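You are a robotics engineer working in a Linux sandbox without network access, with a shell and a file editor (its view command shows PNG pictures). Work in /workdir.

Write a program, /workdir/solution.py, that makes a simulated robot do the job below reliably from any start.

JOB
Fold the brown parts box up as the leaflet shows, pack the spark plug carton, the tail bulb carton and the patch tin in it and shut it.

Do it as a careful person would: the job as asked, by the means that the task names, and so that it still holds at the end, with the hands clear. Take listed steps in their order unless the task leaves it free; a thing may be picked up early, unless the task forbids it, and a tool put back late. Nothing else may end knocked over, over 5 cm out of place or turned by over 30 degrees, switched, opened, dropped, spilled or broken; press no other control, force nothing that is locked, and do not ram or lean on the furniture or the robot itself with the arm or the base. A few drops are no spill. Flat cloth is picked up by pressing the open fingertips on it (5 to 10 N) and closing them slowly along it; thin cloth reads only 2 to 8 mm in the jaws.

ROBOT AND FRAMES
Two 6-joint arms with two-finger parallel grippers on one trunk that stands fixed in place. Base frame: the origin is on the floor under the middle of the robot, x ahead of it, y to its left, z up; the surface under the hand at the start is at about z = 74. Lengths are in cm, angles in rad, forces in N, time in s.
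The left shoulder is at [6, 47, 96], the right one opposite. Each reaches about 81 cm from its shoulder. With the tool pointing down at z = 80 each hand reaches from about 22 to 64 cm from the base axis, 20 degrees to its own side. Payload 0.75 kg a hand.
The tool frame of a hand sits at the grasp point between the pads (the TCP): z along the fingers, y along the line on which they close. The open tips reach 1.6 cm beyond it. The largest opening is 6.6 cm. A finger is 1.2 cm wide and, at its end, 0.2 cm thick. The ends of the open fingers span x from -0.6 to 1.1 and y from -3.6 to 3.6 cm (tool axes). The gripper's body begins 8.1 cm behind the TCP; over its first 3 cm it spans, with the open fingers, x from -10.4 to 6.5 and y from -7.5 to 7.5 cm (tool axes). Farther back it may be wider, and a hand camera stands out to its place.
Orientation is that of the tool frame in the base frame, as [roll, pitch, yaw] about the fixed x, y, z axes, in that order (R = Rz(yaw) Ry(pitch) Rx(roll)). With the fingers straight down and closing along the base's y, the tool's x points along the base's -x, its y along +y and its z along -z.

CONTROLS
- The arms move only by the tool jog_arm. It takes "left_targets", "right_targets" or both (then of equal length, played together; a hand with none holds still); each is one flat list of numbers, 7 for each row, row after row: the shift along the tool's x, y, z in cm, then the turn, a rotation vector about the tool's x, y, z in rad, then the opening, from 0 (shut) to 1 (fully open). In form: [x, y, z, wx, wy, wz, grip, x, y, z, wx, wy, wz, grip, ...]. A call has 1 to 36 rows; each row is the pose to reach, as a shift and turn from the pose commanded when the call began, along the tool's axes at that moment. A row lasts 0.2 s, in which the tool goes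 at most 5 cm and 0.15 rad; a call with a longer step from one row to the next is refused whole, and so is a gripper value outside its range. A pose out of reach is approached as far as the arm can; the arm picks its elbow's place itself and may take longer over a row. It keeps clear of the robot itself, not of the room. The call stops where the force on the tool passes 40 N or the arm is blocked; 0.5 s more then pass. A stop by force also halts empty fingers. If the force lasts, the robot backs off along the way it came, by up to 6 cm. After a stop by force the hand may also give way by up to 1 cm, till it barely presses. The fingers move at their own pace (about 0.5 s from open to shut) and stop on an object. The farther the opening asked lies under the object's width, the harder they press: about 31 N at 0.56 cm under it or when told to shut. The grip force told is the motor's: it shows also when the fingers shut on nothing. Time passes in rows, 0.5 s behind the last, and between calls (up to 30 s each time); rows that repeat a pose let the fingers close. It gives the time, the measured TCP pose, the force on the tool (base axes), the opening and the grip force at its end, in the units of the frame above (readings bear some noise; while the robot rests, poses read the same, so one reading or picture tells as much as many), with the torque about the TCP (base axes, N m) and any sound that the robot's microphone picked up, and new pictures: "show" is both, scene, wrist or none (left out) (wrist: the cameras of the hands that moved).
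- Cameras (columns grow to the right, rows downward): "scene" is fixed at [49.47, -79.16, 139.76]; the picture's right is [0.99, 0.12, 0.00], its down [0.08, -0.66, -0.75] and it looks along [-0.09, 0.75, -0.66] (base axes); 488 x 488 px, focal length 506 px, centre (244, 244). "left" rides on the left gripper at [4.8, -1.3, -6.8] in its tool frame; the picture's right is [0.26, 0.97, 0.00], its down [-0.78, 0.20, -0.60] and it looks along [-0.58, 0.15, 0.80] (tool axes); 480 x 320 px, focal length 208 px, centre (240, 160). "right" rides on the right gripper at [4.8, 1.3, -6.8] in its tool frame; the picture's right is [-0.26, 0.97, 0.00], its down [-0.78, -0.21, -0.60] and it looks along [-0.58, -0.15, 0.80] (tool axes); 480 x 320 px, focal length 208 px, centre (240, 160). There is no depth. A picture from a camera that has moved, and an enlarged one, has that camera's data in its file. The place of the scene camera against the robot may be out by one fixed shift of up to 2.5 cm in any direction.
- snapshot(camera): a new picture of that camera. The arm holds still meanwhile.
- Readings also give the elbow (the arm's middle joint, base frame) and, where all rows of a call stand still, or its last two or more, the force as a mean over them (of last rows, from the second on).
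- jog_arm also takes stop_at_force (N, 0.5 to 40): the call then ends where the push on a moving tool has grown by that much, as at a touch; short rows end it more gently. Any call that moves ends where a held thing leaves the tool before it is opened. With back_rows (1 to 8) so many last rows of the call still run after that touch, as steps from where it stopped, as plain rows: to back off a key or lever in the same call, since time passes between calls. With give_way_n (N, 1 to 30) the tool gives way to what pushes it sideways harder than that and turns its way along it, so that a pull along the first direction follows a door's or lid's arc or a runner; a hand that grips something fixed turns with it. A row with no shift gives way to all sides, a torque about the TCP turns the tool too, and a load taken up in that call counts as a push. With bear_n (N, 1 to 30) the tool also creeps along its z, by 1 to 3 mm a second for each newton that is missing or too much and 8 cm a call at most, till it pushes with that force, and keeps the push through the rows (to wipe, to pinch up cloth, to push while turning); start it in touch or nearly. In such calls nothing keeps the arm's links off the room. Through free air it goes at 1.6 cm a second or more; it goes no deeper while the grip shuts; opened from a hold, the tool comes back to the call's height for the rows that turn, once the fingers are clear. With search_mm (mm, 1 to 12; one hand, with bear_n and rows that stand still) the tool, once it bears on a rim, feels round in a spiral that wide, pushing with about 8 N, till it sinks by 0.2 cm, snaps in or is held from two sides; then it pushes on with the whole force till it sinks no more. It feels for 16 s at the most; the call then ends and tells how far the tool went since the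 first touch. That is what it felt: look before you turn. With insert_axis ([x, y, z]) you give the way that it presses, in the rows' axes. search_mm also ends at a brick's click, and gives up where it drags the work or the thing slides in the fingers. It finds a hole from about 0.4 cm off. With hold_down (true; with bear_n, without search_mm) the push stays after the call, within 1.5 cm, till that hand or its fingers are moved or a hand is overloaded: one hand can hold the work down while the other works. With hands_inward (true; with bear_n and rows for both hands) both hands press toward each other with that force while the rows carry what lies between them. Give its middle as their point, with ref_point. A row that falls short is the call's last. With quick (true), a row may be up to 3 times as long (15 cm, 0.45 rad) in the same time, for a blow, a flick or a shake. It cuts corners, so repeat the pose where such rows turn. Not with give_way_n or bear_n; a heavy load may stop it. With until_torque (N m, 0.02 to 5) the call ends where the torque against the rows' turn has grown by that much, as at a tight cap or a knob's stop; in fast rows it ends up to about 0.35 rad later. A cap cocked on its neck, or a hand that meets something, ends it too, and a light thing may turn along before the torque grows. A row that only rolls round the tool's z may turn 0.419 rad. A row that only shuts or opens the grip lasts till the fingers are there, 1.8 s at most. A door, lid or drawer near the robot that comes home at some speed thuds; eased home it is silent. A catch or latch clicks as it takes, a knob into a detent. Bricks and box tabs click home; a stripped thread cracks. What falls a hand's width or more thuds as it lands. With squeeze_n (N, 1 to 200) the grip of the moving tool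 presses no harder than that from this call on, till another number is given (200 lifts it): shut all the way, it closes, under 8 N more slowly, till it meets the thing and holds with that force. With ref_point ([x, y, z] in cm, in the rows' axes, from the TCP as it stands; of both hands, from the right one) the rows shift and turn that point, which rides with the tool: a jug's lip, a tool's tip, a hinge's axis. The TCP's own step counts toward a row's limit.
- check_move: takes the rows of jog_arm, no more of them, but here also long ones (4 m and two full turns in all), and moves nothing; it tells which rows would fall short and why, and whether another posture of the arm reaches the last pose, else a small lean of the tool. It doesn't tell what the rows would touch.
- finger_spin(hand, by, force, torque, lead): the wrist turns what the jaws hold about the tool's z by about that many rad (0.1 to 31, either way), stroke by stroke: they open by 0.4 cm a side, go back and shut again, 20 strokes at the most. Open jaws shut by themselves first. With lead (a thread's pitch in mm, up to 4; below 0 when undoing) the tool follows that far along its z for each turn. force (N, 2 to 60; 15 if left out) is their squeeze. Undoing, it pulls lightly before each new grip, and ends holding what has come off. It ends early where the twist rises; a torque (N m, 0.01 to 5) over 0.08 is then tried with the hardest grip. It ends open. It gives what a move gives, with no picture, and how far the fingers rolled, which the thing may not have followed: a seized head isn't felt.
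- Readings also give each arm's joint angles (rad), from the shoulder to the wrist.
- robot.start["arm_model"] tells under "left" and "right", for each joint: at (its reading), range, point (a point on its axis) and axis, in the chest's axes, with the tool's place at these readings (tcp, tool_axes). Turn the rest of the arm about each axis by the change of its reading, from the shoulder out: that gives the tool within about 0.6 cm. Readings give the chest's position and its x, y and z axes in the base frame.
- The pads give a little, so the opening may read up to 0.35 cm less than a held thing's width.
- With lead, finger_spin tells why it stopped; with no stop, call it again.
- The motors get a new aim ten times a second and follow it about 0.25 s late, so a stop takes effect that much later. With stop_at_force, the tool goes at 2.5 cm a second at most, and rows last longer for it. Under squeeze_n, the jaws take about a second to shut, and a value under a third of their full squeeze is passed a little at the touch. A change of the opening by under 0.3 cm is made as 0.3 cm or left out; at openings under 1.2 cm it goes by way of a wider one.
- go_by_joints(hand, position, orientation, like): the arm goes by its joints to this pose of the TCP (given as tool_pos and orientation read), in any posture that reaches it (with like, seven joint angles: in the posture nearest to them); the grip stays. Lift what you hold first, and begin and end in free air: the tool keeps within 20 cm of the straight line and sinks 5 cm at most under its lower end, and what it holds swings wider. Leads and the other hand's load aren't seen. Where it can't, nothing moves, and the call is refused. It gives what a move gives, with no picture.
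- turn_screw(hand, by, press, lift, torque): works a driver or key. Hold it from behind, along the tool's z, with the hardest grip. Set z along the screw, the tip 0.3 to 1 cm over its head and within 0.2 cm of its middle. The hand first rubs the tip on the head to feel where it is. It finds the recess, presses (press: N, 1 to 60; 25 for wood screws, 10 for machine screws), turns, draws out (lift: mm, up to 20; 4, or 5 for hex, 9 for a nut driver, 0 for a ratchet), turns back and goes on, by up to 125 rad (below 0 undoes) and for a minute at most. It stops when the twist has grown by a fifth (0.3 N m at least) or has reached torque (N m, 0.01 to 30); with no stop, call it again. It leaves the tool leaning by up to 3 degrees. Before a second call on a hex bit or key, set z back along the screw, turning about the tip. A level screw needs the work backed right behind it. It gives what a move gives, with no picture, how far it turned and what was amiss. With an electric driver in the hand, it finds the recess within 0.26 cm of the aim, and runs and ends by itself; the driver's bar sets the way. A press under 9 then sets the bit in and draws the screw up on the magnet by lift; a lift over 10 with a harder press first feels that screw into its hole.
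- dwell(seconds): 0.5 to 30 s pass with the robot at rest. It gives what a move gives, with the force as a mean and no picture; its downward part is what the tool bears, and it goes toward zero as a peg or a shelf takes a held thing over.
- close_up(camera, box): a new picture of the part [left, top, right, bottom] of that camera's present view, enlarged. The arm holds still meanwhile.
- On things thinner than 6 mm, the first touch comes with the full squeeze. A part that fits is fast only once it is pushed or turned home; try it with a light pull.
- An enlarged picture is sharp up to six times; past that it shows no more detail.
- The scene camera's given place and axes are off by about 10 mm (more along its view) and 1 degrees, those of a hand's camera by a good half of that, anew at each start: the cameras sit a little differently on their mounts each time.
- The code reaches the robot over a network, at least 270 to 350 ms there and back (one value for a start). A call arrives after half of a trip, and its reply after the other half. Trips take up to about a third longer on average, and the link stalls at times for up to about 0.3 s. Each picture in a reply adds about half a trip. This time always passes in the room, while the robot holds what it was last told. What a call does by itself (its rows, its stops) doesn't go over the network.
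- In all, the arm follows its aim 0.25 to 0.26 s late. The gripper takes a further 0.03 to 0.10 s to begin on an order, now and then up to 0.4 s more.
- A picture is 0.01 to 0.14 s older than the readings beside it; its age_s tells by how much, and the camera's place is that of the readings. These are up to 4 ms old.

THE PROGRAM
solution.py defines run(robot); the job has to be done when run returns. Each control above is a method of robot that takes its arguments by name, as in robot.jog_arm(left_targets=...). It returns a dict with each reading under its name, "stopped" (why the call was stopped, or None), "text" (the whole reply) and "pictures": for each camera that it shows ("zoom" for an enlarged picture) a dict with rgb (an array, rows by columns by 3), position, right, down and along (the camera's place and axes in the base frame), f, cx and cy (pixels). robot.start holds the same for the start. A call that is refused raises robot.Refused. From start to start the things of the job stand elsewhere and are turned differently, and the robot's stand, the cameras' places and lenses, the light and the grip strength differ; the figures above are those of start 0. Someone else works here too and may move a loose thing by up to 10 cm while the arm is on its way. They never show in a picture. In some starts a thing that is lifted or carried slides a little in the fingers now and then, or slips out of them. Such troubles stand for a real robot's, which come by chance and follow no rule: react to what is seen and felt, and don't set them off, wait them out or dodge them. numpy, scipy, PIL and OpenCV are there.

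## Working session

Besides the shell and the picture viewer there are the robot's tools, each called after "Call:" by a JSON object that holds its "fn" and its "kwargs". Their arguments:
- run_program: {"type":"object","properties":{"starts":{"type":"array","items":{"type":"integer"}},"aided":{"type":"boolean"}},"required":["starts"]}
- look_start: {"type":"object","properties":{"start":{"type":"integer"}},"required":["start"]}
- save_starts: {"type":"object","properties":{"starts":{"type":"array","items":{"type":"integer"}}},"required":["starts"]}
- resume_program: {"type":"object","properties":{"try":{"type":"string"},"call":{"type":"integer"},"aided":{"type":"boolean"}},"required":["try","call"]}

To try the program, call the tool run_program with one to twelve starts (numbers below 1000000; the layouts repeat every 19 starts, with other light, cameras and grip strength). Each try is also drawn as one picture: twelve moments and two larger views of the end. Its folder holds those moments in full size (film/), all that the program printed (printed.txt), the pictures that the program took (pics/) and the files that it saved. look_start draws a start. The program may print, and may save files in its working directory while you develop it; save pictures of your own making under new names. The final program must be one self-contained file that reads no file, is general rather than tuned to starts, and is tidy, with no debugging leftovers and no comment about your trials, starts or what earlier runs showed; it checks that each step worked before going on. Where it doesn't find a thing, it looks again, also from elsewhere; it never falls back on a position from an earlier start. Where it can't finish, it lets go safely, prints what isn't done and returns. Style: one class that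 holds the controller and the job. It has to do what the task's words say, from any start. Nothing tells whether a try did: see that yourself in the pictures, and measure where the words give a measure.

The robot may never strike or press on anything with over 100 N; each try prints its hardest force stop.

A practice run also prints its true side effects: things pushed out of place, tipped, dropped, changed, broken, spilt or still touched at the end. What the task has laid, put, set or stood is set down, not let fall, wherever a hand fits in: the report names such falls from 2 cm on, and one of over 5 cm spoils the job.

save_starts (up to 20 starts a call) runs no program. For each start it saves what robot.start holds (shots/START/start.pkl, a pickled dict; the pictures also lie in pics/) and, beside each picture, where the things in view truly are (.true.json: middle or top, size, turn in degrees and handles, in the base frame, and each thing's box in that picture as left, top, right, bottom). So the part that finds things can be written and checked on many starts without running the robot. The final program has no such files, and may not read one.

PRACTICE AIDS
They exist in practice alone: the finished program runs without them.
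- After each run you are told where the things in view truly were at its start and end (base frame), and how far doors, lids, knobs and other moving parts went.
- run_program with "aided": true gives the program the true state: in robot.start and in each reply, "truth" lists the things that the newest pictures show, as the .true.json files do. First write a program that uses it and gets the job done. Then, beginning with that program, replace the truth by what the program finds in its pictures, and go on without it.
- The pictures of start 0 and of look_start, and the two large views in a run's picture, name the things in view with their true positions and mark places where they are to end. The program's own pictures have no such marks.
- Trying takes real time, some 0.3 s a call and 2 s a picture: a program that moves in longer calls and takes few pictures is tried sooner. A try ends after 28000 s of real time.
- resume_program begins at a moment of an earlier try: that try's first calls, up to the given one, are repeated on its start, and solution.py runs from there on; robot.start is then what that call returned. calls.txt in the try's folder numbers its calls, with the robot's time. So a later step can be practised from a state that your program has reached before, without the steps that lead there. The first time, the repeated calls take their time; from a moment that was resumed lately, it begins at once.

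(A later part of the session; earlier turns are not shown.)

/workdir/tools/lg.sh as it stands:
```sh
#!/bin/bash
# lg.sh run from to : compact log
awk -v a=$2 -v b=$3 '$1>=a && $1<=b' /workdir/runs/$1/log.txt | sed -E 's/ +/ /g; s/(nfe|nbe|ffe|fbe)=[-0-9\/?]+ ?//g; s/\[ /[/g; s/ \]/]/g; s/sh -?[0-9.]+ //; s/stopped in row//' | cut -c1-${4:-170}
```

Call:
{"fn": "run_program", "kwargs": {"starts": [54,575,537,591,571,561,593,526,501,553,542,582], "aided": true}}

```text
start 54: the program ran to its end; ended at 2089 s after 838 calls; force stops 0; side effects: none; picture: runs/100_start54/film.png
truly, at the start (base frame, cm): brown parts box middle [44.5, 13.0, 74.1], turned 140.0 degrees; spark plug carton middle [65.5, 31.8, 75.2], turned -155.0 degrees; brown parts box inside top [44.4, 12.9, 74.3], turned 140.0 degrees; tail bulb carton middle [61.4, 39.3, 75.3], turned -46.0 degrees; patch tin middle [58.2, -23.3, 75.0], turned 128.0 degrees; brown parts box lid middle [31.8, -2.3, 74.1], turned to -0.0 degrees (shut 90.0, open 0.0); brown parts box left lid wing middle [40.2, -9.7, 74.1], turned to 0.0 degrees (shut 90.0, open 0.0); brown parts box right front ear middle [41.6, 28.7, 74.1], turned to -0.0 degrees (shut 90.0, open 0.0); brown parts box back wall middle [38.0, 5.1, 74.1], turned to -0.0 degrees (shut 90.0, open 0.0); brown parts box lid flap middle [25.9, -9.5, 74.1], turned to 0.0 degrees (shut 90.0, open 0.0); brown parts box right side middle [35.1, 20.8, 74.1], turned to 0.0 degrees (shut 90.0, open 0.0); brown parts box left back ear middle [47.4, -2.6, 74.1], turned to 0.0 degrees (shut 90.0, open 0.0); brown parts box front wall middle [51.0, 20.9, 74.1], turned to -0.0 degrees (shut 90.0, open 0.0); brown parts box wall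 top middle [52.8, 23.1, 74.1], turned to -0.0 degrees (shut 90.0, open 0.0); brown parts box inner wall middle [54.7, 25.3, 74.1], turned to -0.0 degrees (shut 90.0, open 0.0); brown parts box left side middle [53.9, 5.2, 74.1], turned to -0.0 degrees (shut 90.0, open 0.0)
truly, at the end (base frame, cm): 
truly, parts that move: brown parts box lid turns from 90 (shut) to 0 (open) degrees: -0 at the start, -0.7 to 94.3 on the way, 94.3 at the end; brown parts box left lid wing turns from 90 (shut) to 0 (open) degrees: 0 at the start, 0 to 159.1 on the way, 94.5 at the end; brown parts box right front ear turns from 90 (shut) to 0 (open) degrees: -0 at the start, -46.7 to 152.5 on the way, 89.6 at the end; brown parts box back wall turns from 90 (shut) to 0 (open) degrees: -0 at the start, -1.6 to 90.5 on the way, 87.7 at the end; brown parts box lid flap turns from 90 (shut) to 0 (open) degrees: 0 at the start, 0 to 110.2 on the way, 85.5 at the end; brown parts box right side turns from 90 (shut) to 0 (open) degrees: 0 at the start, 0 to 151.5 on the way, 90 at the end; brown parts box left back ear turns from 90 (shut) to 0 (open) degrees: 0 at the start, -27.3 to 148.6 on the way, 89.5 at the end; brown parts box front wall turns from 90 (shut) to 0 (open) degrees: -0 at the start, -2.4 to 90.5 on the way, 89.5 at the end
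38 calibrate; 84 clear_table; 334 fold_sides; 415 fold_ears; 503 fold_front; 669 fold_lid_flaps; 705 raise_back; 781 pack; 836 shut; END back=88? lid=94? flap=86? nw=95? fw=94? box(40.7,0.6,180)t0

start 575: the program ran to its end; ended at 1842 s after 751 calls; force stops 0; side effects: none; picture: runs/100_start575/film.png
truly, at the start (base frame, cm): brown parts box middle [44.8, 17.2, 74.1], turned 150.0 degrees; spark plug carton middle [29.0, 36.6, 75.2], turned -131.0 degrees; brown parts box inside top [44.7, 17.0, 74.3], turned 150.0 degrees; tail bulb carton middle [54.2, 43.1, 75.3], turned -140.0 degrees; patch tin middle [48.5, -29.6, 75.0], turned -14.0 degrees; brown parts box lid middle [34.9, -0.1, 74.1], turned to 0.0 degrees (shut 90.0, open 0.0); brown parts box lid flap middle [30.2, -8.1, 74.1], turned to 0.0 degrees (shut 90.0, open 0.0); brown parts box left lid wing middle [44.4, -5.9, 74.1], turned to 0.0 degrees (shut 90.0, open 0.0); brown parts box back wall middle [39.7, 8.3, 74.1], turned to -0.0 degrees (shut 90.0, open 0.0); brown parts box right lid wing middle [25.0, 5.2, 74.1], turned to 0.0 degrees (shut 90.0, open 0.0); brown parts box left back ear middle [50.3, 2.2, 74.1], turned to 0.0 degrees (shut 90.0, open 0.0); brown parts box right back ear middle [29.2, 14.5, 74.1], turned to 0.0 degrees (shut 90.0, open 0.0); brown parts box right front ear middle [39.4, 32.1, 74.1], turned to -0.0 degrees (shut 90.0, open 0.0); brown parts box right side middle [34.2, 23.3, 74.1], turned to 0.0 degrees (shut 90.0, open 0.0); brown parts box left side middle [55.4, 11.1, 74.1], turned to 0.0 degrees (shut 90.0, open 0.0); brown parts box front wall middle [49.9, 26.0, 74.1], turned to -0.0 degrees (shut 90.0, open 0.0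)
truly, at the end (base frame, cm): brown parts box middle [41.1, 0.6, 74.1], turned -179.0 degrees
truly, parts that move: brown parts box lid turns from 90 (shut) to 0 (open) degrees: 0 at the start, -1.2 to 91.9 on the way, 91.9 at the end; brown parts box lid flap turns from 90 (shut) to 0 (open) degrees: 0 at the start, 0 to 104.7 on the way, 88.3 at the end; brown parts box left lid wing turns from 90 (shut) to 0 (open) degrees: 0 at the start, 0 to 157.8 on the way, 93.3 at the end; brown parts box back wall turns from 90 (shut) to 0 (open) degrees: -0 at the start, -1.6 to 90.5 on the way, 90.1 at the end; brown parts box right lid wing turns from 90 (shut) to 0 (open) degrees: 0 at the start, 0 to 158.5 on the way, 92.7 at the end; brown parts box left back ear turns from 90 (shut) to 0 (open) degrees: 0 at the start, -22.2 to 152.5 on the way, 89.7 at the end; brown parts box right back ear turns from 90 (shut) to 0 (open) degrees: 0 at the start, -40 to 151 on the way, 89.7 at the end; brown parts box right front ear turns from 90 (shut) to 0 (open) degrees: -0 at the start, -40.1 to 151.1 on the way, 89.6 at the end
38 calibrate; 69 clear_table; 280 fold_sides; 364 fold_ears; 429 fold_front; 573 fold_lid_flaps; 612 raise_back; 690 pack; 749 shut; END back=90? lid=92? flap=88? nw=93? fw=93? box(41.1,0.6,181)t0

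start 537: the program ran to its end; ended at 1852 s after 735 calls; force stops 0; side effects: none; picture: runs/100_start537/film.png
truly, at the start (base frame, cm): brown parts box middle [44.8, 17.2, 74.1], turned 150.0 degrees; spark plug carton middle [29.0, 36.6, 75.2], turned -131.0 degrees; brown parts box inside top [44.7, 17.0, 74.3], turned 150.0 degrees; tail bulb carton middle [54.2, 43.1, 75.3], turned -140.0 degrees; patch tin middle [48.5, -29.6, 75.0], turned -14.0 degrees; brown parts box lid middle [34.9, -0.1, 74.1], turned to 0.0 degrees (shut 90.0, open 0.0); brown parts box lid flap middle [30.2, -8.1, 74.1], turned to 0.0 degrees (shut 90.0, open 0.0); brown parts box left lid wing middle [44.4, -5.9, 74.1], turned to 0.0 degrees (shut 90.0, open 0.0); brown parts box back wall middle [39.7, 8.3, 74.1], turned to -0.0 degrees (shut 90.0, open 0.0); brown parts box right lid wing middle [25.0, 5.2, 74.1], turned to 0.0 degrees (shut 90.0, open 0.0); brown parts box left back ear middle [50.3, 2.2, 74.1], turned to 0.0 degrees (shut 90.0, open 0.0); brown parts box right back ear middle [29.2, 14.5, 74.1], turned to 0.0 degrees (shut 90.0, open 0.0); brown parts box right front ear middle [39.4, 32.1, 74.1], turned to -0.0 degrees (shut 90.0, open 0.0); brown parts box left side middle [55.4, 11.1, 74.1], turned to 0.0 degrees (shut 90.0, open 0.0); brown parts box right side middle [34.2, 23.3, 74.1], turned to 0.0 degrees (shut 90.0, open 0.0); brown parts box inner wall middle [52.8, 31.0, 74.1], turned to -0.0 degrees (shut 90.0, open 0.0)
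truly, at the end (base frame, cm): brown parts box middle [40.5, 0.7, 74.1], turned -180.0 degrees
truly, parts that move: brown parts box lid turns from 90 (shut) to 0 (open) degrees: 0 at the start, -1 to 93.4 on the way, 93.4 at the end; brown parts box lid flap turns from 90 (shut) to 0 (open) degrees: 0 at the start, 0 to 108.8 on the way, 86.7 at the end; brown parts box left lid wing turns from 90 (shut) to 0 (open) degrees: 0 at the start, 0 to 155 on the way, 90.7 at the end; brown parts box back wall turns from 90 (shut) to 0 (open) degrees: -0 at the start, -2.1 to 90.5 on the way, 89.3 at the end; brown parts box right lid wing turns from 90 (shut) to 0 (open) degrees: 0 at the start, 0 to 160.1 on the way, 93.6 at the end; brown parts box left back ear turns from 90 (shut) to 0 (open) degrees: 0 at the start, -22.8 to 150.9 on the way, 90.1 at the end; brown parts box right back ear turns from 90 (shut) to 0 (open) degrees: 0 at the start, -46.2 to 152.2 on the way, 89.6 at the end; brown parts box right front ear turns from 90 (shut) to 0 (open) degrees: -0 at the start, -46.3 to 152.4 on the way, 89.6 at the end
38 calibrate; 73 clear_table; 317 fold_sides; 388 fold_ears; 435 fold_front; 557 fold_lid_flaps; 595 raise_back; 674 pack; 733 shut; END back=89? lid=93? flap=87? nw=94? fw=91? box(40.5,0.7,180)t0

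start 591: the program ran to its end; ended at 2026 s after 785 calls; force stops 1, the hardest at 40 N; side effects: none; picture: runs/100_start591/film.png
truly, at the start (base frame, cm): brown parts box middle [46.4, 1.6, 74.1], turned 13.0 degrees; spark plug carton middle [28.2, 33.7, 75.2], turned 90.0 degrees; brown parts box inside top [46.3, 1.7, 74.3], turned 13.0 degrees; tail bulb carton middle [45.5, 43.5, 75.3], turned -152.0 degrees; patch tin middle [27.2, -21.5, 75.0], turned 177.0 degrees; brown parts box lid flap middle [39.8, 30.0, 74.1], turned to 0.0 degrees (shut 90.0, open 0.0); brown parts box lid middle [41.9, 21.0, 74.1], turned to 0.0 degrees (shut 90.0, open 0.0); brown parts box left lid wing middle [30.9, 18.7, 74.1], turned to 0.0 degrees (shut 90.0, open 0.0); brown parts box right lid wing middle [52.7, 23.8, 74.1], turned to 0.0 degrees (shut 90.0, open 0.0); brown parts box back wall middle [44.1, 11.5, 74.1], turned to -0.0 degrees (shut 90.0, open 0.0); brown parts box left back ear middle [32.2, 8.7, 74.1], turned to 0.0 degrees (shut 90.0, open 0.0); brown parts box left side middle [34.5, -1.2, 74.1], turned to 0.0 degrees (shut 90.0, open 0.0); brown parts box right back ear middle [56.0, 14.2, 74.1], turned to 0.0 degrees (shut 90.0, open 0.0); brown parts box left front ear middle [36.8, -11.2, 74.1], turned to -0.0 degrees (shut 90.0, open 0.0); brown parts box front wall middle [48.7, -8.4, 74.1], turned to -0.0 degrees (shut 90.0, open 0.0); brown parts box wall top middle [49.4, -11.2, 74.1], turned to -0.0 degrees (shut 90.0, open 0.0)
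truly, at the end (base frame, cm): brown parts box middle [41.3, -0.5, 74.1], turned -1.0 degrees; brown parts box wall top middle [41.2, -7.9, 79.3], turned to 82.0 degrees (shut 90.0, open 0.0); brown parts box front wall middle [41.2, -8.2, 76.7], turned to 89.5 degrees (shut 90.0, open 0.0); brown parts box inner wall middle [41.2, -7.5, 76.8], turned to 97.1 degrees (shut 90.0, open 0.0); brown parts box left side middle [31.6, -0.5, 76.7], turned to 89.6 degrees (shut 90.0, open 0.0); brown parts box left lid wing middle [32.3, 0.0, 77.0], turned to 97.7 degrees (shut 90.0, open 0.0); brown parts box lid middle [41.3, 0.1, 79.0], turned to 94.1 degrees (shut 90.0, open 0.0)
truly, parts that move: brown parts box lid flap turns from 90 (shut) to 0 (open) degrees: 0 at the start, 0 to 105.1 on the way, 85.8 at the end; brown parts box lid turns from 90 (shut) to 0 (open) degrees: 0 at the start, -0.7 to 94.1 on the way, 94.1 at the end; brown parts box left lid wing turns from 90 (shut) to 0 (open) degrees: 0 at the start, 0 to 165.6 on the way, 97.7 at the end; brown parts box right lid wing turns from 90 (shut) to 0 (open) degrees: 0 at the start, 0 to 159.1 on the way, 94 at the end; brown parts box back wall turns from 90 (shut) to 0 (open) degrees: -0 at the start, -1.5 to 90.5 on the way, 88.1 at the end; brown parts box left back ear turns from 90 (shut) to 0 (open) degrees: 0 at the start, -39.2 to 151.9 on the way, 89.5 at the end; brown parts box left side turns from 90 (shut) to 0 (open) degrees: 0 at the start, 0 to 149.6 on the way, 89.6 at the end; brown parts box right back ear turns from 90 (shut) to 0 (open) degrees: 0 at the start, -27 to 149 on the way, 89.5 at the end
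38 calibrate; 70 clear_table; 98 WITHDRAW the hand was stopped; 304 fold_sides; 384 fold_ears; 439 fold_front; 612 fold_lid_flaps; 649 raise_back; 725 pack; 783 shut; END back=88? lid=94 flap=86 nw=98 fw=94? box(41.3,0.5,181)t0

start 571: the program ran to its end; ended at 1871 s after 750 calls; force stops 0; side effects: none; picture: runs/100_start571/film.png
truly, at the start (base frame, cm): brown parts box middle [41.2, -0.1, 74.1], turned 144.0 degrees; spark plug carton middle [30.3, 32.7, 75.2], turned -140.0 degrees; brown parts box inside top [41.1, -0.2, 74.3], turned 144.0 degrees; tail bulb carton middle [44.2, 29.4, 75.3], turned 157.0 degrees; patch tin middle [42.1, -42.8, 75.0], turned -33.0 degrees; brown parts box right front ear middle [37.5, 15.4, 74.1], turned to -0.0 degrees (shut 90.0, open 0.0); brown parts box right back ear middle [25.4, -1.0, 74.1], turned to 0.0 degrees (shut 90.0, open 0.0); brown parts box right lid wing middle [20.2, -9.8, 74.1], turned to 0.0 degrees (shut 90.0, open 0.0); brown parts box back wall middle [35.2, -8.3, 74.1], turned to -0.0 degrees (shut 90.0, open 0.0); brown parts box lid middle [29.4, -16.1, 74.1], turned to -0.0 degrees (shut 90.0, open 0.0); brown parts box right side middle [31.4, 7.2, 74.1], turned to 0.0 degrees (shut 90.0, open 0.0); brown parts box inner wall middle [50.7, 12.8, 74.1], turned to -0.0 degrees (shut 90.0, open 0.0); brown parts box wall top middle [49.0, 10.5, 74.1], turned to -0.0 degrees (shut 90.0, open 0.0); brown parts box front wall middle [47.3, 8.2, 74.1], turned to -0.0 degrees (shut 90.0, open 0.0); brown parts box lid flap middle [23.9, -23.6, 74.1], turned to 0.0 degrees (shut 90.0, open 0.0); brown parts box left lid wing middle [38.2, -23.0, 74.1], turned to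 0.0 degrees (shut 90.0, open 0.0)
truly, at the end (base frame, cm): brown parts box middle [40.9, -0.8, 74.1], turned 179.0 degrees
truly, parts that move: brown parts box right front ear turns from 90 (shut) to 0 (open) degrees: -0 at the start, -40.2 to 151.1 on the way, 89.6 at the end; brown parts box right back ear turns from 90 (shut) to 0 (open) degrees: 0 at the start, -40.2 to 151.4 on the way, 89.5 at the end; brown parts box right lid wing turns from 90 (shut) to 0 (open) degrees: 0 at the start, 0 to 160.7 on the way, 94.2 at the end; brown parts box back wall turns from 90 (shut) to 0 (open) degrees: -0 at the start, -1.6 to 90.5 on the way, 87.7 at the end; brown parts box lid turns from 90 (shut) to 0 (open) degrees: -0 at the start, -0.9 to 94.9 on the way, 94.9 at the end; brown parts box right side turns from 90 (shut) to 0 (open) degrees: 0 at the start, 0 to 148.9 on the way, 89.9 at the end; brown parts box inner wall turns from 90 (shut) to 0 (open) degrees: -0 at the start, -0.8 to 109.2 on the way, 98.2 at the end; brown parts box wall top turns from 90 (shut) to 0 (open) degrees: -0 at the start, -0.1 to 97.4 on the way, 80.9 at the end
38 calibrate; 69 clear_table; 305 fold_sides; 378 fold_ears; 450 fold_front; 588 fold_lid_flaps; 614 raise_back; 692 pack; 748 shut; END back=88? lid=95? flap=85? nw=94? fw=94? box(40.9,-0.8,179)t0

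start 561: the program ran to its end; ended at 1987 s after 797 calls; force stops 0; side effects: none; picture: runs/100_start561/film.png
truly, at the start (base frame, cm): brown parts box middle [44.5, -3.0, 74.1], turned 15.0 degrees; spark plug carton middle [59.0, 29.3, 75.2], turned 5.0 degrees; brown parts box inside top [44.4, -2.9, 74.3], turned 15.0 degrees; tail bulb carton middle [40.6, 37.1, 75.3], turned -39.0 degrees; patch tin middle [52.8, -35.8, 75.0], turned 39.0 degrees; brown parts box lid middle [39.2, 16.2, 74.1], turned to 0.0 degrees (shut 90.0, open 0.0); brown parts box lid flap middle [36.8, 25.1, 74.1], turned to 0.0 degrees (shut 90.0, open 0.0); brown parts box left lid wing middle [28.4, 13.6, 74.1], turned to 0.0 degrees (shut 90.0, open 0.0); brown parts box back wall middle [41.8, 6.9, 74.1], turned to -0.0 degrees (shut 90.0, open 0.0); brown parts box right lid wing middle [49.9, 19.4, 74.1], turned to 0.0 degrees (shut 90.0, open 0.0); brown parts box left side middle [32.7, -6.2, 74.1], turned to 0.0 degrees (shut 90.0, open 0.0); brown parts box left front ear middle [35.4, -16.1, 74.1], turned to -0.0 degrees (shut 90.0, open 0.0); brown parts box left back ear middle [30.0, 3.6, 74.1], turned to 0.0 degrees (shut 90.0, open 0.0); brown parts box right back ear middle [53.6, 10.0, 74.1], turned to 0.0 degrees (shut 90.0, open 0.0); brown parts box front wall middle [47.1, -12.9, 74.1], turned to -0.0 degrees (shut 90.0, open 0.0); brown parts box wall top middle [47.9, -15.7, 74.1], turned to -0.0 degrees (shut 90.0, open 0.0)
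truly, at the end (base frame, cm): brown parts box middle [41.7, -0.9, 74.1], turned -1.0 degrees; brown parts box wall top middle [41.5, -8.2, 79.3], turned to 80.7 degrees (shut 90.0, open 0.0)
truly, parts that move: brown parts box lid turns from 90 (shut) to 0 (open) degrees: 0 at the start, -1 to 93.7 on the way, 93.7 at the end; brown parts box lid flap turns from 90 (shut) to 0 (open) degrees: 0 at the start, 0 to 109 on the way, 86.1 at the end; brown parts box left lid wing turns from 90 (shut) to 0 (open) degrees: 0 at the start, 0 to 162.8 on the way, 95.3 at the end; brown parts box back wall turns from 90 (shut) to 0 (open) degrees: -0 at the start, -2.8 to 90.5 on the way, 87.6 at the end; brown parts box right lid wing turns from 90 (shut) to 0 (open) degrees: 0 at the start, 0 to 159.8 on the way, 94.8 at the end; brown parts box left side turns from 90 (shut) to 0 (open) degrees: 0 at the start, 0 to 150.7 on the way, 89.9 at the end; brown parts box left front ear turns from 90 (shut) to 0 (open) degrees: -0 at the start, -44.1 to 151.8 on the way, 89.6 at the end; brown parts box left back ear turns from 90 (shut) to 0 (open) degrees: 0 at the start, -44 to 151.3 on the way, 89.5 at the end
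44 WITHDRAW the box was moved while it was being measured; 99 calibrate; 142 clear_table; 354 fold_sides; 423 fold_ears; 492 fold_front; 623 fold_lid_flaps; 659 raise_back; 737 pack; 795 shut; END back=88? lid=94? flap=86? nw=95? fw=95? box(41.7,0.9,181)t0

start 593: the program ran to its end; ended at 1868 s after 747 calls; force stops 0; side effects: none; picture: runs/100_start593/film.png
truly, at the start (base frame, cm): brown parts box middle [46.8, 9.3, 74.1], turned 155.0 degrees; spark plug carton middle [33.9, 34.6, 75.2], turned 39.0 degrees; brown parts box inside top [46.8, 9.1, 74.3], turned 155.0 degrees; tail bulb carton middle [43.3, 35.3, 75.3], turned -34.0 degrees; patch tin middle [54.6, -27.5, 75.0], turned -180.0 degrees; brown parts box lid middle [38.4, -8.8, 74.1], turned to 0.0 degrees (shut 90.0, open 0.0); brown parts box right lid wing middle [28.2, -4.4, 74.1], turned to 0.0 degrees (shut 90.0, open 0.0); brown parts box back wall middle [42.5, 0.0, 74.1], turned to -0.0 degrees (shut 90.0, open 0.0); brown parts box right back ear middle [31.5, 5.2, 74.1], turned to 0.0 degrees (shut 90.0, open 0.0); brown parts box lid flap middle [34.5, -17.2, 74.1], turned to 0.0 degrees (shut 90.0, open 0.0); brown parts box right front ear middle [40.1, 23.7, 74.1], turned to -0.0 degrees (shut 90.0, open 0.0); brown parts box right side middle [35.8, 14.4, 74.1], turned to 0.0 degrees (shut 90.0, open 0.0); brown parts box left lid wing middle [48.4, -13.8, 74.1], turned to 0.0 degrees (shut 90.0, open 0.0); brown parts box front wall middle [51.2, 18.6, 74.1], turned to -0.0 degrees (shut 90.0, open 0.0); brown parts box wall top middle [52.4, 21.2, 74.1], turned to -0.0 degrees (shut 90.0, open 0.0); brown parts box left back ear middle [53.6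, -5.1, 74.1], turned to 0.0 degrees (shut 90.0, open 0.0)
truly, at the end (base frame, cm): brown parts box middle [40.4, 0.4, 74.1], turned 179.0 degrees; brown parts box right back ear middle [33.4, -6.8, 76.7], turned to 89.5 degrees (shut 90.0, open 0.0); brown parts box back wall middle [40.2, -7.3, 76.7], turned to 87.6 degrees (shut 90.0, open 0.0); brown parts box right lid wing middle [31.3, 0.2, 77.2], turned to 94.1 degrees (shut 90.0, open 0.0); brown parts box right side middle [30.7, 0.6, 76.7], turned to 89.9 degrees (shut 90.0, open 0.0); brown parts box lid middle [40.4, -0.3, 79.1], turned to 93.6 degrees (shut 90.0, open 0.0)
truly, parts that move: brown parts box lid turns from 90 (shut) to 0 (open) degrees: 0 at the start, -0.2 to 93.6 on the way, 93.6 at the end; brown parts box right lid wing turns from 90 (shut) to 0 (open) degrees: 0 at the start, 0 to 160.2 on the way, 94.1 at the end; brown parts box back wall turns from 90 (shut) to 0 (open) degrees: -0 at the start, -1.6 to 90.5 on the way, 87.6 at the end; brown parts box right back ear turns from 90 (shut) to 0 (open) degrees: 0 at the start, -46.6 to 151.3 on the way, 89.5 at the end; brown parts box lid flap turns from 90 (shut) to 0 (open) degrees: 0 at the start, 0 to 109.3 on the way, 86.2 at the end; brown parts box right front ear turns from 90 (shut) to 0 (open) degrees: -0 at the start, -46.6 to 152.2 on the way, 89.6 at the end; brown parts box right side turns from 90 (shut) to 0 (open) degrees: 0 at the start, 0 to 151.5 on the way, 89.9 at the end; brown parts box left lid wing turns from 90 (shut) to 0 (open) degrees: 0 at the start, 0 to 152.4 on the way, 89.1 at the end
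40 calibrate; 92 clear_table; 299 fold_sides; 381 fold_ears; 433 fold_front; 577 fold_lid_flaps; 613 raise_back; 687 pack; 745 shut; END back=88 lid=94 flap=86? nw=94 fw=89? box(40.4,0.4,179)t0

start 526: the program ran to its end; ended at 1955 s after 768 calls; force stops 0; side effects: none; picture: runs/100_start526/film.png
truly, at the start (base frame, cm): brown parts box middle [45.4, 19.5, 74.1], turned 152.0 degrees; spark plug carton middle [53.9, 46.3, 75.2], turned 87.0 degrees; brown parts box inside top [45.3, 19.4, 74.3], turned 152.0 degrees; tail bulb carton middle [39.6, 42.8, 75.3], turned -116.0 degrees; patch tin middle [43.4, -30.0, 75.0], turned -143.0 degrees; brown parts box lid flap middle [31.9, -6.3, 74.1], turned to 0.0 degrees (shut 90.0, open 0.0); brown parts box lid middle [36.2, 1.9, 74.1], turned to 0.0 degrees (shut 90.0, open 0.0); brown parts box left lid wing middle [45.9, -3.6, 74.1], turned to 0.0 degrees (shut 90.0, open 0.0); brown parts box right lid wing middle [26.1, 6.7, 74.1], turned to 0.0 degrees (shut 90.0, open 0.0); brown parts box back wall middle [40.7, 10.5, 74.1], turned to -0.0 degrees (shut 90.0, open 0.0); brown parts box left back ear middle [51.5, 4.9, 74.1], turned to 0.0 degrees (shut 90.0, open 0.0); brown parts box right front ear middle [39.3, 34.3, 74.1], turned to -0.0 degrees (shut 90.0, open 0.0); brown parts box right back ear middle [29.9, 16.1, 74.1], turned to 0.0 degrees (shut 90.0, open 0.0); brown parts box right side middle [34.6, 25.2, 74.1], turned to 0.0 degrees (shut 90.0, open 0.0); brown parts box wall top middle [51.5, 31.1, 74.1], turned to -0.0 degrees (shut 90.0, open 0.0); brown parts box inner wall middle [52.8, 33.7, 74.1], turned to -0.0 degrees (shut 90.0, open 0.0)
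truly, at the end (base frame, cm): brown parts box middle [41.1, -0.2, 74.1], turned 180.0 degrees
truly, parts that move: brown parts box lid flap turns from 90 (shut) to 0 (open) degrees: 0 at the start, 0 to 109.4 on the way, 86.9 at the end; brown parts box lid turns from 90 (shut) to 0 (open) degrees: 0 at the start, -0.9 to 92.8 on the way, 92.8 at the end; brown parts box left lid wing turns from 90 (shut) to 0 (open) degrees: 0 at the start, 0 to 159.9 on the way, 95.1 at the end; brown parts box right lid wing turns from 90 (shut) to 0 (open) degrees: 0 at the start, 0 to 159.3 on the way, 93.4 at the end; brown parts box back wall turns from 90 (shut) to 0 (open) degrees: -0 at the start, -2.8 to 90.5 on the way, 87.6 at the end; brown parts box left back ear turns from 90 (shut) to 0 (open) degrees: 0 at the start, -25.8 to 149.4 on the way, 89.4 at the end; brown parts box right front ear turns from 90 (shut) to 0 (open) degrees: -0 at the start, -46.9 to 152.2 on the way, 89.6 at the end; brown parts box right back ear turns from 90 (shut) to 0 (open) degrees: 0 at the start, -46.8 to 151.1 on the way, 89.5 at the end
46 calibrate; 63 clear_table; 277 fold_sides; 356 fold_ears; 423 WITHDRAW the hand was stopped; 473 fold_front; 594 fold_lid_flaps; 630 raise_back; 708 pack; 766 shut; END back=88? lid=93? flap=87? nw=93? fw=95? box(41.1,-0.2,180)t0

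start 501: the program ran to its end; ended at 1861 s after 734 calls; force stops 0; side effects: none; picture: runs/100_start501/film.png
truly, at the start (base frame, cm): brown parts box middle [39.2, 11.3, 74.1], turned -149.0 degrees; spark plug carton middle [32.6, 51.9, 75.2], turned 81.0 degrees; brown parts box inside top [39.3, 11.1, 74.3], turned -149.0 degrees; tail bulb carton middle [59.4, 38.6, 75.3], turned 76.0 degrees; patch tin middle [42.4, -25.3, 75.0], turned -12.0 degrees; brown parts box right back ear middle [33.9, -3.7, 74.1], turned to 0.0 degrees (shut 90.0, open 0.0); brown parts box left front ear middle [44.6, 26.3, 74.1], turned to -0.0 degrees (shut 90.0, open 0.0); brown parts box right side middle [28.7, 5.1, 74.1], turned to 0.0 degrees (shut 90.0, open 0.0); brown parts box back wall middle [44.4, 2.5, 74.1], turned to -0.0 degrees (shut 90.0, open 0.0); brown parts box right lid wing middle [39.9, -11.8, 74.1], turned to 0.0 degrees (shut 90.0, open 0.0); brown parts box inner wall middle [31.1, 25.0, 74.1], turned to -0.0 degrees (shut 90.0, open 0.0); brown parts box lid middle [49.4, -5.9, 74.1], turned to 0.0 degrees (shut 90.0, open 0.0); brown parts box wall top middle [32.6, 22.6, 74.1], turned to -0.0 degrees (shut 90.0, open 0.0); brown parts box front wall middle [34.0, 20.1, 74.1], turned to -0.0 degrees (shut 90.0, open 0.0); brown parts box right front ear middle [23.5, 13.9, 74.1], turned to -0.0 degrees (shut 90.0, open 0.0); brown parts box left side middle [49.8, 17.5, 74.1], turned to 0.0 degrees (shut 90.0, open 0.0)
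truly, at the end (base frame, cm): brown parts box middle [40.5, 0.2, 74.1], turned 179.0 degrees; brown parts box right back ear middle [33.6, -7.0, 76.7], turned to 89.5 degrees (shut 90.0, open 0.0); brown parts box wall top middle [40.6, 7.6, 79.3], turned to 83.4 degrees (shut 90.0, open 0.0)
truly, parts that move: brown parts box right back ear turns from 90 (shut) to 0 (open) degrees: 0 at the start, -40.9 to 151.2 on the way, 89.5 at the end; brown parts box left front ear turns from 90 (shut) to 0 (open) degrees: -0 at the start, -26.7 to 149.1 on the way, 89.6 at the end; brown parts box right side turns from 90 (shut) to 0 (open) degrees: 0 at the start, 0 to 150 on the way, 89.9 at the end; brown parts box back wall turns from 90 (shut) to 0 (open) degrees: -0 at the start, -1.5 to 90.5 on the way, 88.1 at the end; brown parts box right lid wing turns from 90 (shut) to 0 (open) degrees: 0 at the start, 0 to 158.5 on the way, 92.7 at the end; brown parts box inner wall turns from 90 (shut) to 0 (open) degrees: -0 at the start, -1.2 to 107 on the way, 95.8 at the end; brown parts box lid turns from 90 (shut) to 0 (open) degrees: 0 at the start, -0.4 to 94.3 on the way, 94.3 at the end; brown parts box wall top turns from 90 (shut) to 0 (open) degrees: -0 at the start, -0 to 97.6 on the way, 83.4 at the end
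46 calibrate; 84 clear_table; 314 fold_sides; 384 fold_ears; 441 fold_front; 572 fold_lid_flaps; 597 raise_back; 675 pack; 732 shut; END back=88? lid=94? flap=86? nw=93? fw=95? box(40.5,0.2,179)t0

start 553: the program ran to its end; ended at 1815 s after 713 calls; force stops 0; side effects: none; picture: runs/100_start553/film.png
truly, at the start (base frame, cm): brown parts box middle [46.4, 1.6, 74.1], turned 13.0 degrees; spark plug carton middle [28.2, 33.7, 75.2], turned 90.0 degrees; brown parts box inside top [46.3, 1.7, 74.3], turned 13.0 degrees; tail bulb carton middle [45.5, 43.5, 75.3], turned -152.0 degrees; patch tin middle [27.2, -21.5, 75.0], turned 177.0 degrees; brown parts box lid flap middle [39.8, 30.0, 74.1], turned to 0.0 degrees (shut 90.0, open 0.0); brown parts box lid middle [41.9, 21.0, 74.1], turned to 0.0 degrees (shut 90.0, open 0.0); brown parts box left side middle [34.5, -1.2, 74.1], turned to 0.0 degrees (shut 90.0, open 0.0); brown parts box left front ear middle [36.8, -11.2, 74.1], turned to -0.0 degrees (shut 90.0, open 0.0); brown parts box left lid wing middle [30.9, 18.8, 74.1], turned to 0.0 degrees (shut 90.0, open 0.0); brown parts box left back ear middle [32.2, 8.7, 74.1], turned to 0.0 degrees (shut 90.0, open 0.0); brown parts box right lid wing middle [52.7, 23.8, 74.1], turned to 0.0 degrees (shut 90.0, open 0.0); brown parts box front wall middle [48.7, -8.4, 74.1], turned to -0.0 degrees (shut 90.0, open 0.0); brown parts box wall top middle [49.4, -11.2, 74.1], turned to -0.0 degrees (shut 90.0, open 0.0); brown parts box back wall middle [44.1, 11.5, 74.1], turned to -0.0 degrees (shut 90.0, open 0.0); brown parts box inner wall middle [50.0, -14.0, 74.1], turned to -0.0 degrees (shut 90.0, open 0.0)
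truly, at the end (base frame, cm): brown parts box middle [41.2, -0.4, 74.1], turned -1.0 degrees; brown parts box left back ear middle [34.5, 7.1, 76.7], turned to 89.4 degrees (shut 90.0, open 0.0)
truly, parts that move: brown parts box lid flap turns from 90 (shut) to 0 (open) degrees: 0 at the start, 0 to 110 on the way, 88.1 at the end; brown parts box lid turns from 90 (shut) to 0 (open) degrees: 0 at the start, -0.7 to 91.4 on the way, 91.4 at the end; brown parts box left side turns from 90 (shut) to 0 (open) degrees: 0 at the start, 0 to 150 on the way, 89.9 at the end; brown parts box left front ear turns from 90 (shut) to 0 (open) degrees: -0 at the start, -41.4 to 151.7 on the way, 89.6 at the end; brown parts box left lid wing turns from 90 (shut) to 0 (open) degrees: 0 at the start, 0 to 155.8 on the way, 91 at the end; brown parts box left back ear turns from 90 (shut) to 0 (open) degrees: 0 at the start, -41.3 to 151.2 on the way, 89.4 at the end; brown parts box right lid wing turns from 90 (shut) to 0 (open) degrees: 0 at the start, 0 to 158.2 on the way, 93.8 at the end; brown parts box front wall turns from 90 (shut) to 0 (open) degrees: -0 at the start, -1.6 to 90.5 on the way, 89.5 at the end
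38 calibrate; 73 clear_table; 286 fold_sides; 367 fold_ears; 413 fold_front; 549 fold_lid_flaps; 585 raise_back; 659 pack; 711 shut; END back=87? lid=91? flap=88? nw=91? fw=94? box(41.2,0.4,181)t0

start 542: the program ran to its end; ended at 1935 s after 781 calls; force stops 0; side effects: none; picture: runs/100_start542/film.png
truly, at the start (base frame, cm): brown parts box middle [44.5, -3.0, 74.1], turned 15.0 degrees; spark plug carton middle [59.0, 29.3, 75.2], turned 5.0 degrees; brown parts box inside top [44.4, -2.9, 74.3], turned 15.0 degrees; tail bulb carton middle [40.6, 37.1, 75.3], turned -39.0 degrees; patch tin middle [52.8, -35.8, 75.0], turned 39.0 degrees; brown parts box left lid wing middle [28.4, 13.6, 74.1], turned to 0.0 degrees (shut 90.0, open 0.0); brown parts box lid middle [39.2, 16.2, 74.1], turned to 0.0 degrees (shut 90.0, open 0.0); brown parts box left front ear middle [35.4, -16.1, 74.1], turned to -0.0 degrees (shut 90.0, open 0.0); brown parts box left side middle [32.7, -6.2, 74.1], turned to 0.0 degrees (shut 90.0, open 0.0); brown parts box left back ear middle [30.0, 3.6, 74.1], turned to 0.0 degrees (shut 90.0, open 0.0); brown parts box lid flap middle [36.8, 25.1, 74.1], turned to 0.0 degrees (shut 90.0, open 0.0); brown parts box back wall middle [41.8, 6.9, 74.1], turned to -0.0 degrees (shut 90.0, open 0.0); brown parts box front wall middle [47.1, -12.9, 74.1], turned to -0.0 degrees (shut 90.0, open 0.0); brown parts box wall top middle [47.9, -15.7, 74.1], turned to -0.0 degrees (shut 90.0, open 0.0); brown parts box inner wall middle [48.7, -18.4, 74.1], turned to -0.0 degrees (shut 90.0, open 0.0); brown parts box right lid wing middle [49.9, 19.4, 74.1], turned to 0.0 degrees (shut 90.0, open 0.0)
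truly, at the end (base frame, cm): brown parts box left front ear middle [34.4, -7.8, 76.7], turned to 89.6 degrees (shut 90.0, open 0.0); brown parts box wall top middle [41.1, -7.8, 79.3], turned to 81.0 degrees (shut 90.0, open 0.0)
truly, parts that move: brown parts box left lid wing turns from 90 (shut) to 0 (open) degrees: 0 at the start, 0 to 161.9 on the way, 94.9 at the end; brown parts box lid turns from 90 (shut) to 0 (open) degrees: 0 at the start, -0.6 to 91.9 on the way, 91.9 at the end; brown parts box left front ear turns from 90 (shut) to 0 (open) degrees: -0 at the start, -50.4 to 152.3 on the way, 89.6 at the end; brown parts box left side turns from 90 (shut) to 0 (open) degrees: 0 at the start, 0 to 152.4 on the way, 89.9 at the end; brown parts box left back ear turns from 90 (shut) to 0 (open) degrees: 0 at the start, -50.4 to 151.9 on the way, 89.6 at the end; brown parts box lid flap turns from 90 (shut) to 0 (open) degrees: 0 at the start, 0 to 108.1 on the way, 88.4 at the end; brown parts box back wall turns from 90 (shut) to 0 (open) degrees: -0 at the start, -1.7 to 90.5 on the way, 90 at the end; brown parts box front wall turns from 90 (shut) to 0 (open) degrees: -0 at the start, -2.6 to 90.6 on the way, 89.5 at the end
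38 calibrate; 87 clear_table; 328 fold_sides; 395 fold_ears; 486 fold_front; 613 fold_lid_flaps; 649 raise_back; 724 pack; 779 shut; END back=90? lid=92? flap=88? nw=95? fw=95? box(41.1,0.5,180)t0

start 582: the program ran to its end; ended at 1947 s after 767 calls; force stops 0; side effects: none; picture: runs/100_start582/film.png
truly, at the start (base frame, cm): brown parts box middle [41.5, -5.8, 74.1], turned 8.0 degrees; spark plug carton middle [27.4, 33.5, 75.2], turned -8.0 degrees; brown parts box inside top [41.5, -5.7, 74.3], turned 8.0 degrees; tail bulb carton middle [54.2, 29.2, 75.3], turned 81.0 degrees; patch tin middle [33.5, -41.6, 75.0], turned 3.0 degrees; brown parts box left lid wing middle [27.7, 12.7, 74.1], turned to 0.0 degrees (shut 90.0, open 0.0); brown parts box lid middle [38.8, 13.9, 74.1], turned to 0.0 degrees (shut 90.0, open 0.0); brown parts box left front ear middle [30.8, -17.6, 74.1], turned to -0.0 degrees (shut 90.0, open 0.0); brown parts box back wall middle [40.1, 4.3, 74.1], turned to -0.0 degrees (shut 90.0, open 0.0); brown parts box left back ear middle [28.1, 2.6, 74.1], turned to 0.0 degrees (shut 90.0, open 0.0); brown parts box left side middle [29.4, -7.5, 74.1], turned to 0.0 degrees (shut 90.0, open 0.0); brown parts box lid flap middle [37.6, 23.1, 74.1], turned to 0.0 degrees (shut 90.0, open 0.0); brown parts box front wall middle [42.9, -16.0, 74.1], turned to -0.0 degrees (shut 90.0, open 0.0); brown parts box wall top middle [43.3, -18.8, 74.1], turned to -0.0 degrees (shut 90.0, open 0.0); brown parts box inner wall middle [43.7, -21.6, 74.1], turned to -0.0 degrees (shut 90.0, open 0.0); brown parts box right lid wing middle [49.8, 15.7, 74.1], turned to 0.0 degrees (shut 90.0, open 0.0)
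truly, at the end (base frame, cm): brown parts box middle [41.0, -0.8, 74.1], turned 0.0 degrees
truly, parts that move: brown parts box left lid wing turns from 90 (shut) to 0 (open) degrees: 0 at the start, 0 to 169.9 on the way, 100.2 at the end; brown parts box lid turns from 90 (shut) to 0 (open) degrees: 0 at the start, -0.7 to 90.9 on the way, 90.9 at the end; brown parts box left front ear turns from 90 (shut) to 0 (open) degrees: -0 at the start, -41.1 to 151.2 on the way, 89.6 at the end; brown parts box back wall turns from 90 (shut) to 0 (open) degrees: -0 at the start, -1.5 to 90.5 on the way, 90 at the end; brown parts box left back ear turns from 90 (shut) to 0 (open) degrees: 0 at the start, -41 to 151.2 on the way, 89.6 at the end; brown parts box left side turns from 90 (shut) to 0 (open) degrees: 0 at the start, 0 to 149.9 on the way, 89.9 at the end; brown parts box lid flap turns from 90 (shut) to 0 (open) degrees: 0 at the start, 0 to 109.3 on the way, 89.4 at the end; brown parts box front wall turns from 90 (shut) to 0 (open) degrees: -0 at the start, -2.6 to 90.8 on the way, 89.5 at the end
38 calibrate; 83 clear_table; 296 fold_sides; 366 fold_ears; 436 fold_front; 591 fold_lid_flaps; 630 raise_back; 710 pack; 765 shut; END back=90? lid=91? flap=89? nw=100? fw=93? box(41.0,0.8,180)t0
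```

```bash
cd /workdir; for s in 54 575 537 591 571 561 593 526 501 553 542 582; do echo "== $s"; grep -E "carry" runs/100_start$s/log.txt | tail -3 | cut -c1-110; done | head -60; echo; tools/lg.sh 100_start591 70 112 200; echo; tools/lg.sh 100_start561 0 100 170; echo;  tools/lg.sh 100_start526 405 445 230
```

```text
== 54
734 carry patch tin True [ 32.27  -5.47 269.31] true ([32.1, -5.2, 75.3], -91.0, 0)
762 carry tail bulb carton True [42.19  1.81 89.38] true ([41.8, 1.9, 75.6], -91.0, 0)
780 carry spark plug carton True [38.02  2.6  89.46] true ([37.7, 2.7, 75.5], 89.0, 0)
== 575
642 carry patch tin True [ 33.1   -5.7  269.61] true ([33.1, -5.2, 75.3], 90.0, 0)
671 carry tail bulb carton True [41.94  2.32 90.  ] true ([41.7, 3.0, 75.6], 91.0, 0)
689 carry spark plug carton True [37.34  3.06 89.91] true ([37.2, 3.2, 75.5], 90.0, 0)
== 537
625 carry patch tin True [ 32.56  -5.58 269.77] true ([32.4, -5.4, 75.3], 91.0, 0)
655 carry tail bulb carton True [42.06  2.04 89.83] true ([41.7, 2.4, 75.6], 90.0, 0)
673 carry spark plug carton True [37.39  2.82 89.83] true ([37.0, 2.8, 75.5], 90.0, 0)
== 591
677 carry spark plug carton True [ 38.51  -5.28 -89.67] true ([38.6, 5.0, 75.5], 88.0, 0)
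693 carry tail bulb carton True [ 42.62  -5.87 -89.68] true ([42.8, 5.8, 75.6], 90.0, 0)
724 carry patch tin True [32.79  2.66 90.5 ] true ([32.5, -2.4, 75.3], -91.0, 0)
== 571
642 carry patch tin True [ 32.65  -5.51 269.9 ] true ([32.5, -6.3, 75.3], 89.0, 0)
672 carry tail bulb carton True [42.08  1.73 89.93] true ([41.8, 0.9, 75.6], 89.0, 0)
691 carry spark plug carton True [38.07  2.38 89.9 ] true ([38.0, 1.1, 75.5], 89.0, 0)
== 561
688 carry tail bulb carton True [ 42.64  -5.79 -89.81] true ([42.8, 5.9, 75.6], -89.0, 0)
707 carry spark plug carton True [ 38.52  -5.16 -89.78] true ([38.7, 5.3, 75.5], -91.0, 0)
736 carry patch tin True [32.71  2.41 90.42] true ([33.0, -1.9, 75.3], 89.0, 0)
== 593
640 carry patch tin True [ 32.46  -5.7  269.87] true ([31.7, -5.2, 75.3], -89.0, 0)
668 carry tail bulb carton True [42.16  1.73 89.82] true ([41.4, 2.0, 75.6], -90.0, 0)
686 carry spark plug carton True [38.05  2.5  89.81] true ([37.4, 2.4, 75.5], -91.0, 0)
== 526
659 carry patch tin True [ 33.    -5.99 269.63] true ([32.9, -5.9, 75.3], -90.0, 0)
689 carry tail bulb carton True [42.3   2.19 90.36] true ([42.3, 2.2, 75.6], 90.0, 0)
707 carry spark plug carton True [38.18  2.81 90.47] true ([37.9, 2.4, 75.5], -91.0, 0)
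== 501
627 carry patch tin True [ 32.41  -5.76 269.86] true ([32.2, -5.9, 75.3], 89.0, 0)
655 carry tail bulb carton True [42.48  1.9  89.95] true ([42.4, 2.1, 75.6], -90.0, 0)
674 carry spark plug carton True [38.14  2.62 89.86] true ([37.9, 2.4, 75.5], -92.0, 0)
== 553
612 carry spark plug carton True [ 38.17  -5.24 270.  ] true ([38.4, 5.1, 75.5], 89.0, 0)
627 carry tail bulb carton True [ 42.24  -5.92 -89.92] true ([42.5, 6.0, 75.6], 89.0, 0)
658 carry patch tin True [32.86  2.79 90.01] true ([32.8, -2.9, 75.3], -90.0, 0)
== 542
677 carry tail bulb carton True [ 42.44  -6.43 269.86] true ([42.6, 6.5, 75.6], -89.0, 0)
694 carry spark plug carton True [ 38.35  -5.45 269.89] true ([38.4, 5.5, 75.5], -90.0, 0)
723 carry patch tin True [32.45  2.36 89.93] true ([32.4, -2.3, 75.3], 90.0, 0)
== 582
659 carry tail bulb carton True [ 42.5   -6.3  269.47] true ([42.3, 6.2, 75.6], 91.0, 0)
678 carry spark plug carton True [ 38.4   -5.33 269.53] true ([38.2, 4.9, 75.5], -90.0, 0)
709 carry patch tin True [32.49  2.57 90.13] true ([31.9, -2.7, 75.3], 90.0, 0)

 70 carry patch tin True [44. 47. 180.] true ([44.1, -47.2, 75.0], 180.0, 0)
 70 done clear_table box(46.4,-1.6,167)t0
 70 saved clear_table
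 70 == fold_sides t=158
 83 look () moved 2.1 pose [45.8 5.8 176.3] err [-0.15 -0.12 -0.65] share 1.00 [148] 
 87 look ('near side',) moved 0.1 pose [45.7 5.7 176.2] err [-0.2 -0.2 -0.77] share 0.99 [150, 125, 108] 
 88 r [2.19 1.11 -2.6 6.6] in [-1.26 1.14] out [5.34 0.84] w 6.6 F [-1 0 1] box(45.9,5.9,177)t0
 91 r [2.19 0.15 -2.6 6.6 20.] in [-1.12 0.34] out [5.37 0.06] w 6.5 F [-7 7 20] box(45.9,5.9,177)t0
 92 r [2.19 0.15 -2.1 6.6 20.] in [-1.15 0.32] out [5.45 0.06] w 6.6 F [0 1 18] box(45.9,5.9,177)t0
 93 r [2.19 0.15 -2.9 6.6 20.] in [-1.06 0.4] out [5.46 0.11] w 6.53 F [-4 3 22] box(45.8,6.1,177)t0
 94 r [2.19 0.15 -2.4 6.6 20.] in [-1.11 0.37] out [5.48 0.12] w 6.6 F [1 -2 19] box(45.8,6.1,177)t0
 95 r [2.19 0.15 -3.2 6.6 20.] in [-0.97 0.34] out [5.57 0.05] w 6.55 F [-4 2 23] box(45.8,6.2,177)t0
 96 r [2.19 0.15 -2.7 6.6 20.] in [-1.03 0.38] out [5.55 0.11] w 6.58 F [2 -3 20] box(45.8,6.2,177)t0
 97 r [2.29 0.15 -2.7 5.9 20.] in [-0.81 0.09] out [5.21 -0.17] w 6.03 F [-6 6 14] box(45.7,6.2,177)t0
 98 STOPPED  20 (right hand): the force on the tool passed its limit [[0.1, -0.4, 0.0], [-0.7, -1.0, 4.7]]
 98 WITHDRAW ns=12 box(46.5,6.0,178)t0
109 look () moved 1.1 pose [46.8 5.7 176.5] err [-0.01 -0.22 -0.5] share 0.74 [42, 42, 42] ns=-1/14

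 0 == calibrate t=0
 8 look () moved 1.2 pose [39.9 1.9 164.6] err [-4.56 -1.1 -0.45] share 0.67 [41, 69, 46] 
 44 look () moved 0.8 pose [39.4 2.5 164.4] err [-5.08 -0.47 -0.57] share 0.72 [49, 48, 47] 
 44 WITHDRAW box(44.5,3.0,165)t0
 55 look () moved 0.0 pose [39.4 2.5 164.5] err [-5.07 -0.48 -0.54] share 0.73 [48, 49, 47] 
 63 look () moved 0.7 pose [39.4 2.5 164.5] err [-5.08 -0.46 -0.53] share 0.72 [46, 50, 49] 
 99 look () moved 0.0 pose [39.4 2.5 164.4] err [-5.08 -0.46 -0.58] share 0.72 [47, 50, 49] 
 99 done calibrate box(44.5,3.0,165)t0
 99 saved calibrate
 99 == clear_table t=182
100 spot patch tin None (array([52.4, 35.7, 136.5]), array([-0.4 , -0.14]), -4)
100 spot tail bulb carton None (array([40.4, -37.3, 44.5]), array([-0.22, -0.2]), 6)
100 spot spark plug carton None (array([58.5, -29.2, -6.2]), array([-0.53, 0.14]), -1)

410 l [12.5 2. -45. 3.5] in [9.76 4.42] out [12.25 1.94] w 3.51 F [0 1 1] top=11 inner=3 ns=88 fs=86 box(36.1,0.5,180)t0
412 l [9.7 0.5 -42. 3.5] in [7.34 2.72] out [9.95 0.38] w 3.51 F [1 -1 2] top=11 inner=3 ns=88 fs=86 box(36.1,0.5,180)t0
414 l [13. 4. -48. 3.5] in [10.65 6.6] out [13. 3.99] w 3.51 F [0 0 1] front=35 top=13 inner=4 ns=88 fs=86 box(36.1,0.5,180)t0
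416 look ('front',) moved 1.2 pose [35.9 -0.1 180.7] err [-0.16 -0.61 0.72] share 1.00 [46] front=32/35 top=0/13 inner=17/4 ns=91/88 fs=86/86 
417 l [7.19 5.42 -47.94 5.52] in [7.29 5.28] out [10.99 1.19] w 5.51 F [1 -1 2] front=37 top=13 inner=4 ns=88 fs=86 box(36.1,0.5,180)t0
419 l [-2.85 8.1 -49.22 5.28] in [-2.34 7.83] out [1.07 3.92] w 5.19 F [2 -4 3] front=91 top=39 inner=15 ns=88 fs=86 box(36.0,0.5,180)t0
420 STOPPED  20 (left hand): the held thing left the tool; the comma [[0.6, -1.7, 2.6], [-1.0, -2.3, 6.0]]
421 l [-1.9 4.5 -33.69 2.52 17. 1.5] in [-1.31 3.12] out [0.9 1.72] w 2.61 F [-2 3 6] front=88 top=97 inner=52 ns=90 fs=90 box(36.1,0.3,180)t0
422 l [-3.5 3.4 -14.38 4.03 4.] in [-2.98 2.55] out [0.94 1.59] w 4.03 F [2 -4 2] front=88 top=92 inner=42 ns=90 fs=89 box(36.4,0.3,179)t0
423 STOPPED  7 (right hand): the arm was blocked; the commanded pose [[-0.5, 2.0, 2.3], [0.1, -0.5, -1.0]]
423 WITHDRAW front=88 top=90 inner=43 ns=90 fs=89 box(36.8,0.2,180)t0
430 look () moved 1.9 pose [36.9 -1.7 180.] err [-0.15 0.42 0.03] share 0.85 [68] front=32/50 top=0/54 inner=17/26 ns=91/90 fs=87/86 
432 look () moved 0.1 pose [36.9 -1.7 179.9] err [-0.06 0.4 -0.14] share 0.98 [70, 65, 88, 71, 69] front=50/50 top=52/54 inner=33/26 ns=91/90 fs=88/86 
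```

```bash
cd /workdir; grep -h " carry " runs/*/log.txt | awk '{print $(NF>0?1:1)}' | wc -l; grep " carry .*False" runs/*/log.txt | cut -c1-150; echo; grep -h "NOTE" runs/{077,084,092,100}*/log.txt | cut -c5- | sed -E 's/[0-9.]+/N/g' | sort | uniq -c | sort -rn | head; grep -h "STOPPED" runs/{077,084,092,100}*/log.txt | cut -c5-75 | sed -E 's/[0-9.]+/N/g' | sort | uniq -c | sort -rn | head
```

```text
297
runs/080_start0/log.txt:943 carry spark plug carton False None true ([45.9, 45.1, 75.2], 174.0, 0)
runs/080_start5/log.txt: 61 carry patch tin False None true ([40.5, -33.9, 75.0], -12.0, 0)
runs/080_start8/log.txt: 48 carry spark plug carton False None true ([40.1, 31.0, 75.2], 7.0, 0)
runs/081_start1/log.txt:704 carry tail bulb carton False None true ([63.1, 43.3, 75.3], 178.0, 0)
runs/081_start13/log.txt: 61 carry patch tin False None true ([45.4, -21.0, 75.0], -145.0, 0)
runs/084_start23/log.txt:681 carry patch tin False None true ([43.8, -46.8, 75.0], -179.0, 0)
runs/084_start28/log.txt:588 carry patch tin False None true ([37.1, -51.1, 75.0], 178.0, 0)
runs/084_start29/log.txt: 55 carry tail bulb carton False None true ([38.5, 42.3, 75.3], -40.0, 0)
runs/092_start44/log.txt: 73 carry spark plug carton False None true ([37.5, 33.4, 75.2], 69.0, 0)
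runs/092_start44/log.txt:674 carry patch tin False None true ([44.1, -46.2, 75.0], -179.0, 0)
runs/092_start46/log.txt:563 carry patch tin False None true ([49.0, -41.7, 75.0], 62.0, 0)
runs/092_start48/log.txt:668 carry tail bulb carton False None true ([45.6, 52.2, 75.3], -3.0, 0)
runs/092_start49/log.txt:590 carry spark plug carton False None true ([32.2, 43.4, 75.2], -112.0, 0)
runs/100_start553/log.txt: 61 carry patch tin False None true ([35.4, -21.4, 75.0], 179.0, 0)

     34 NOTE heard: click, click
      5  NOTE right hand out of reach, approached as far as the arm can: row N (row N: the arm would meet the robot's body; short by
      1 NOTE heard: thud
    153 STOPPED stopped in row N (left hand): the held thing left the tool; the
    110 STOPPED stopped in row N (right hand): the held thing left the tool; th
     67 STOPPED stopped in row N (left hand): the held thing left the tool; th
     36 STOPPED stopped in row N (right hand): the held thing left the tool; t
      9  STOPPED stopped in row N (left hand): the held thing left the tool; th
      4  STOPPED stopped in row N (left hand): the held thing left the tool; t
      3  STOPPED stopped in row N (right hand): the force on the tool passed it
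      2 STOPPED stopped in row N (right hand): the force on the tool passed its
      2 STOPPED stopped in row N (right hand): the force on the tool passed it
      1 STOPPED stopped in row N (right hand): the arm was blocked; the commandgrep: runs/077*/log.txt: No such file or directory
grep: runs/077*/log.txt: No such file or directory
```

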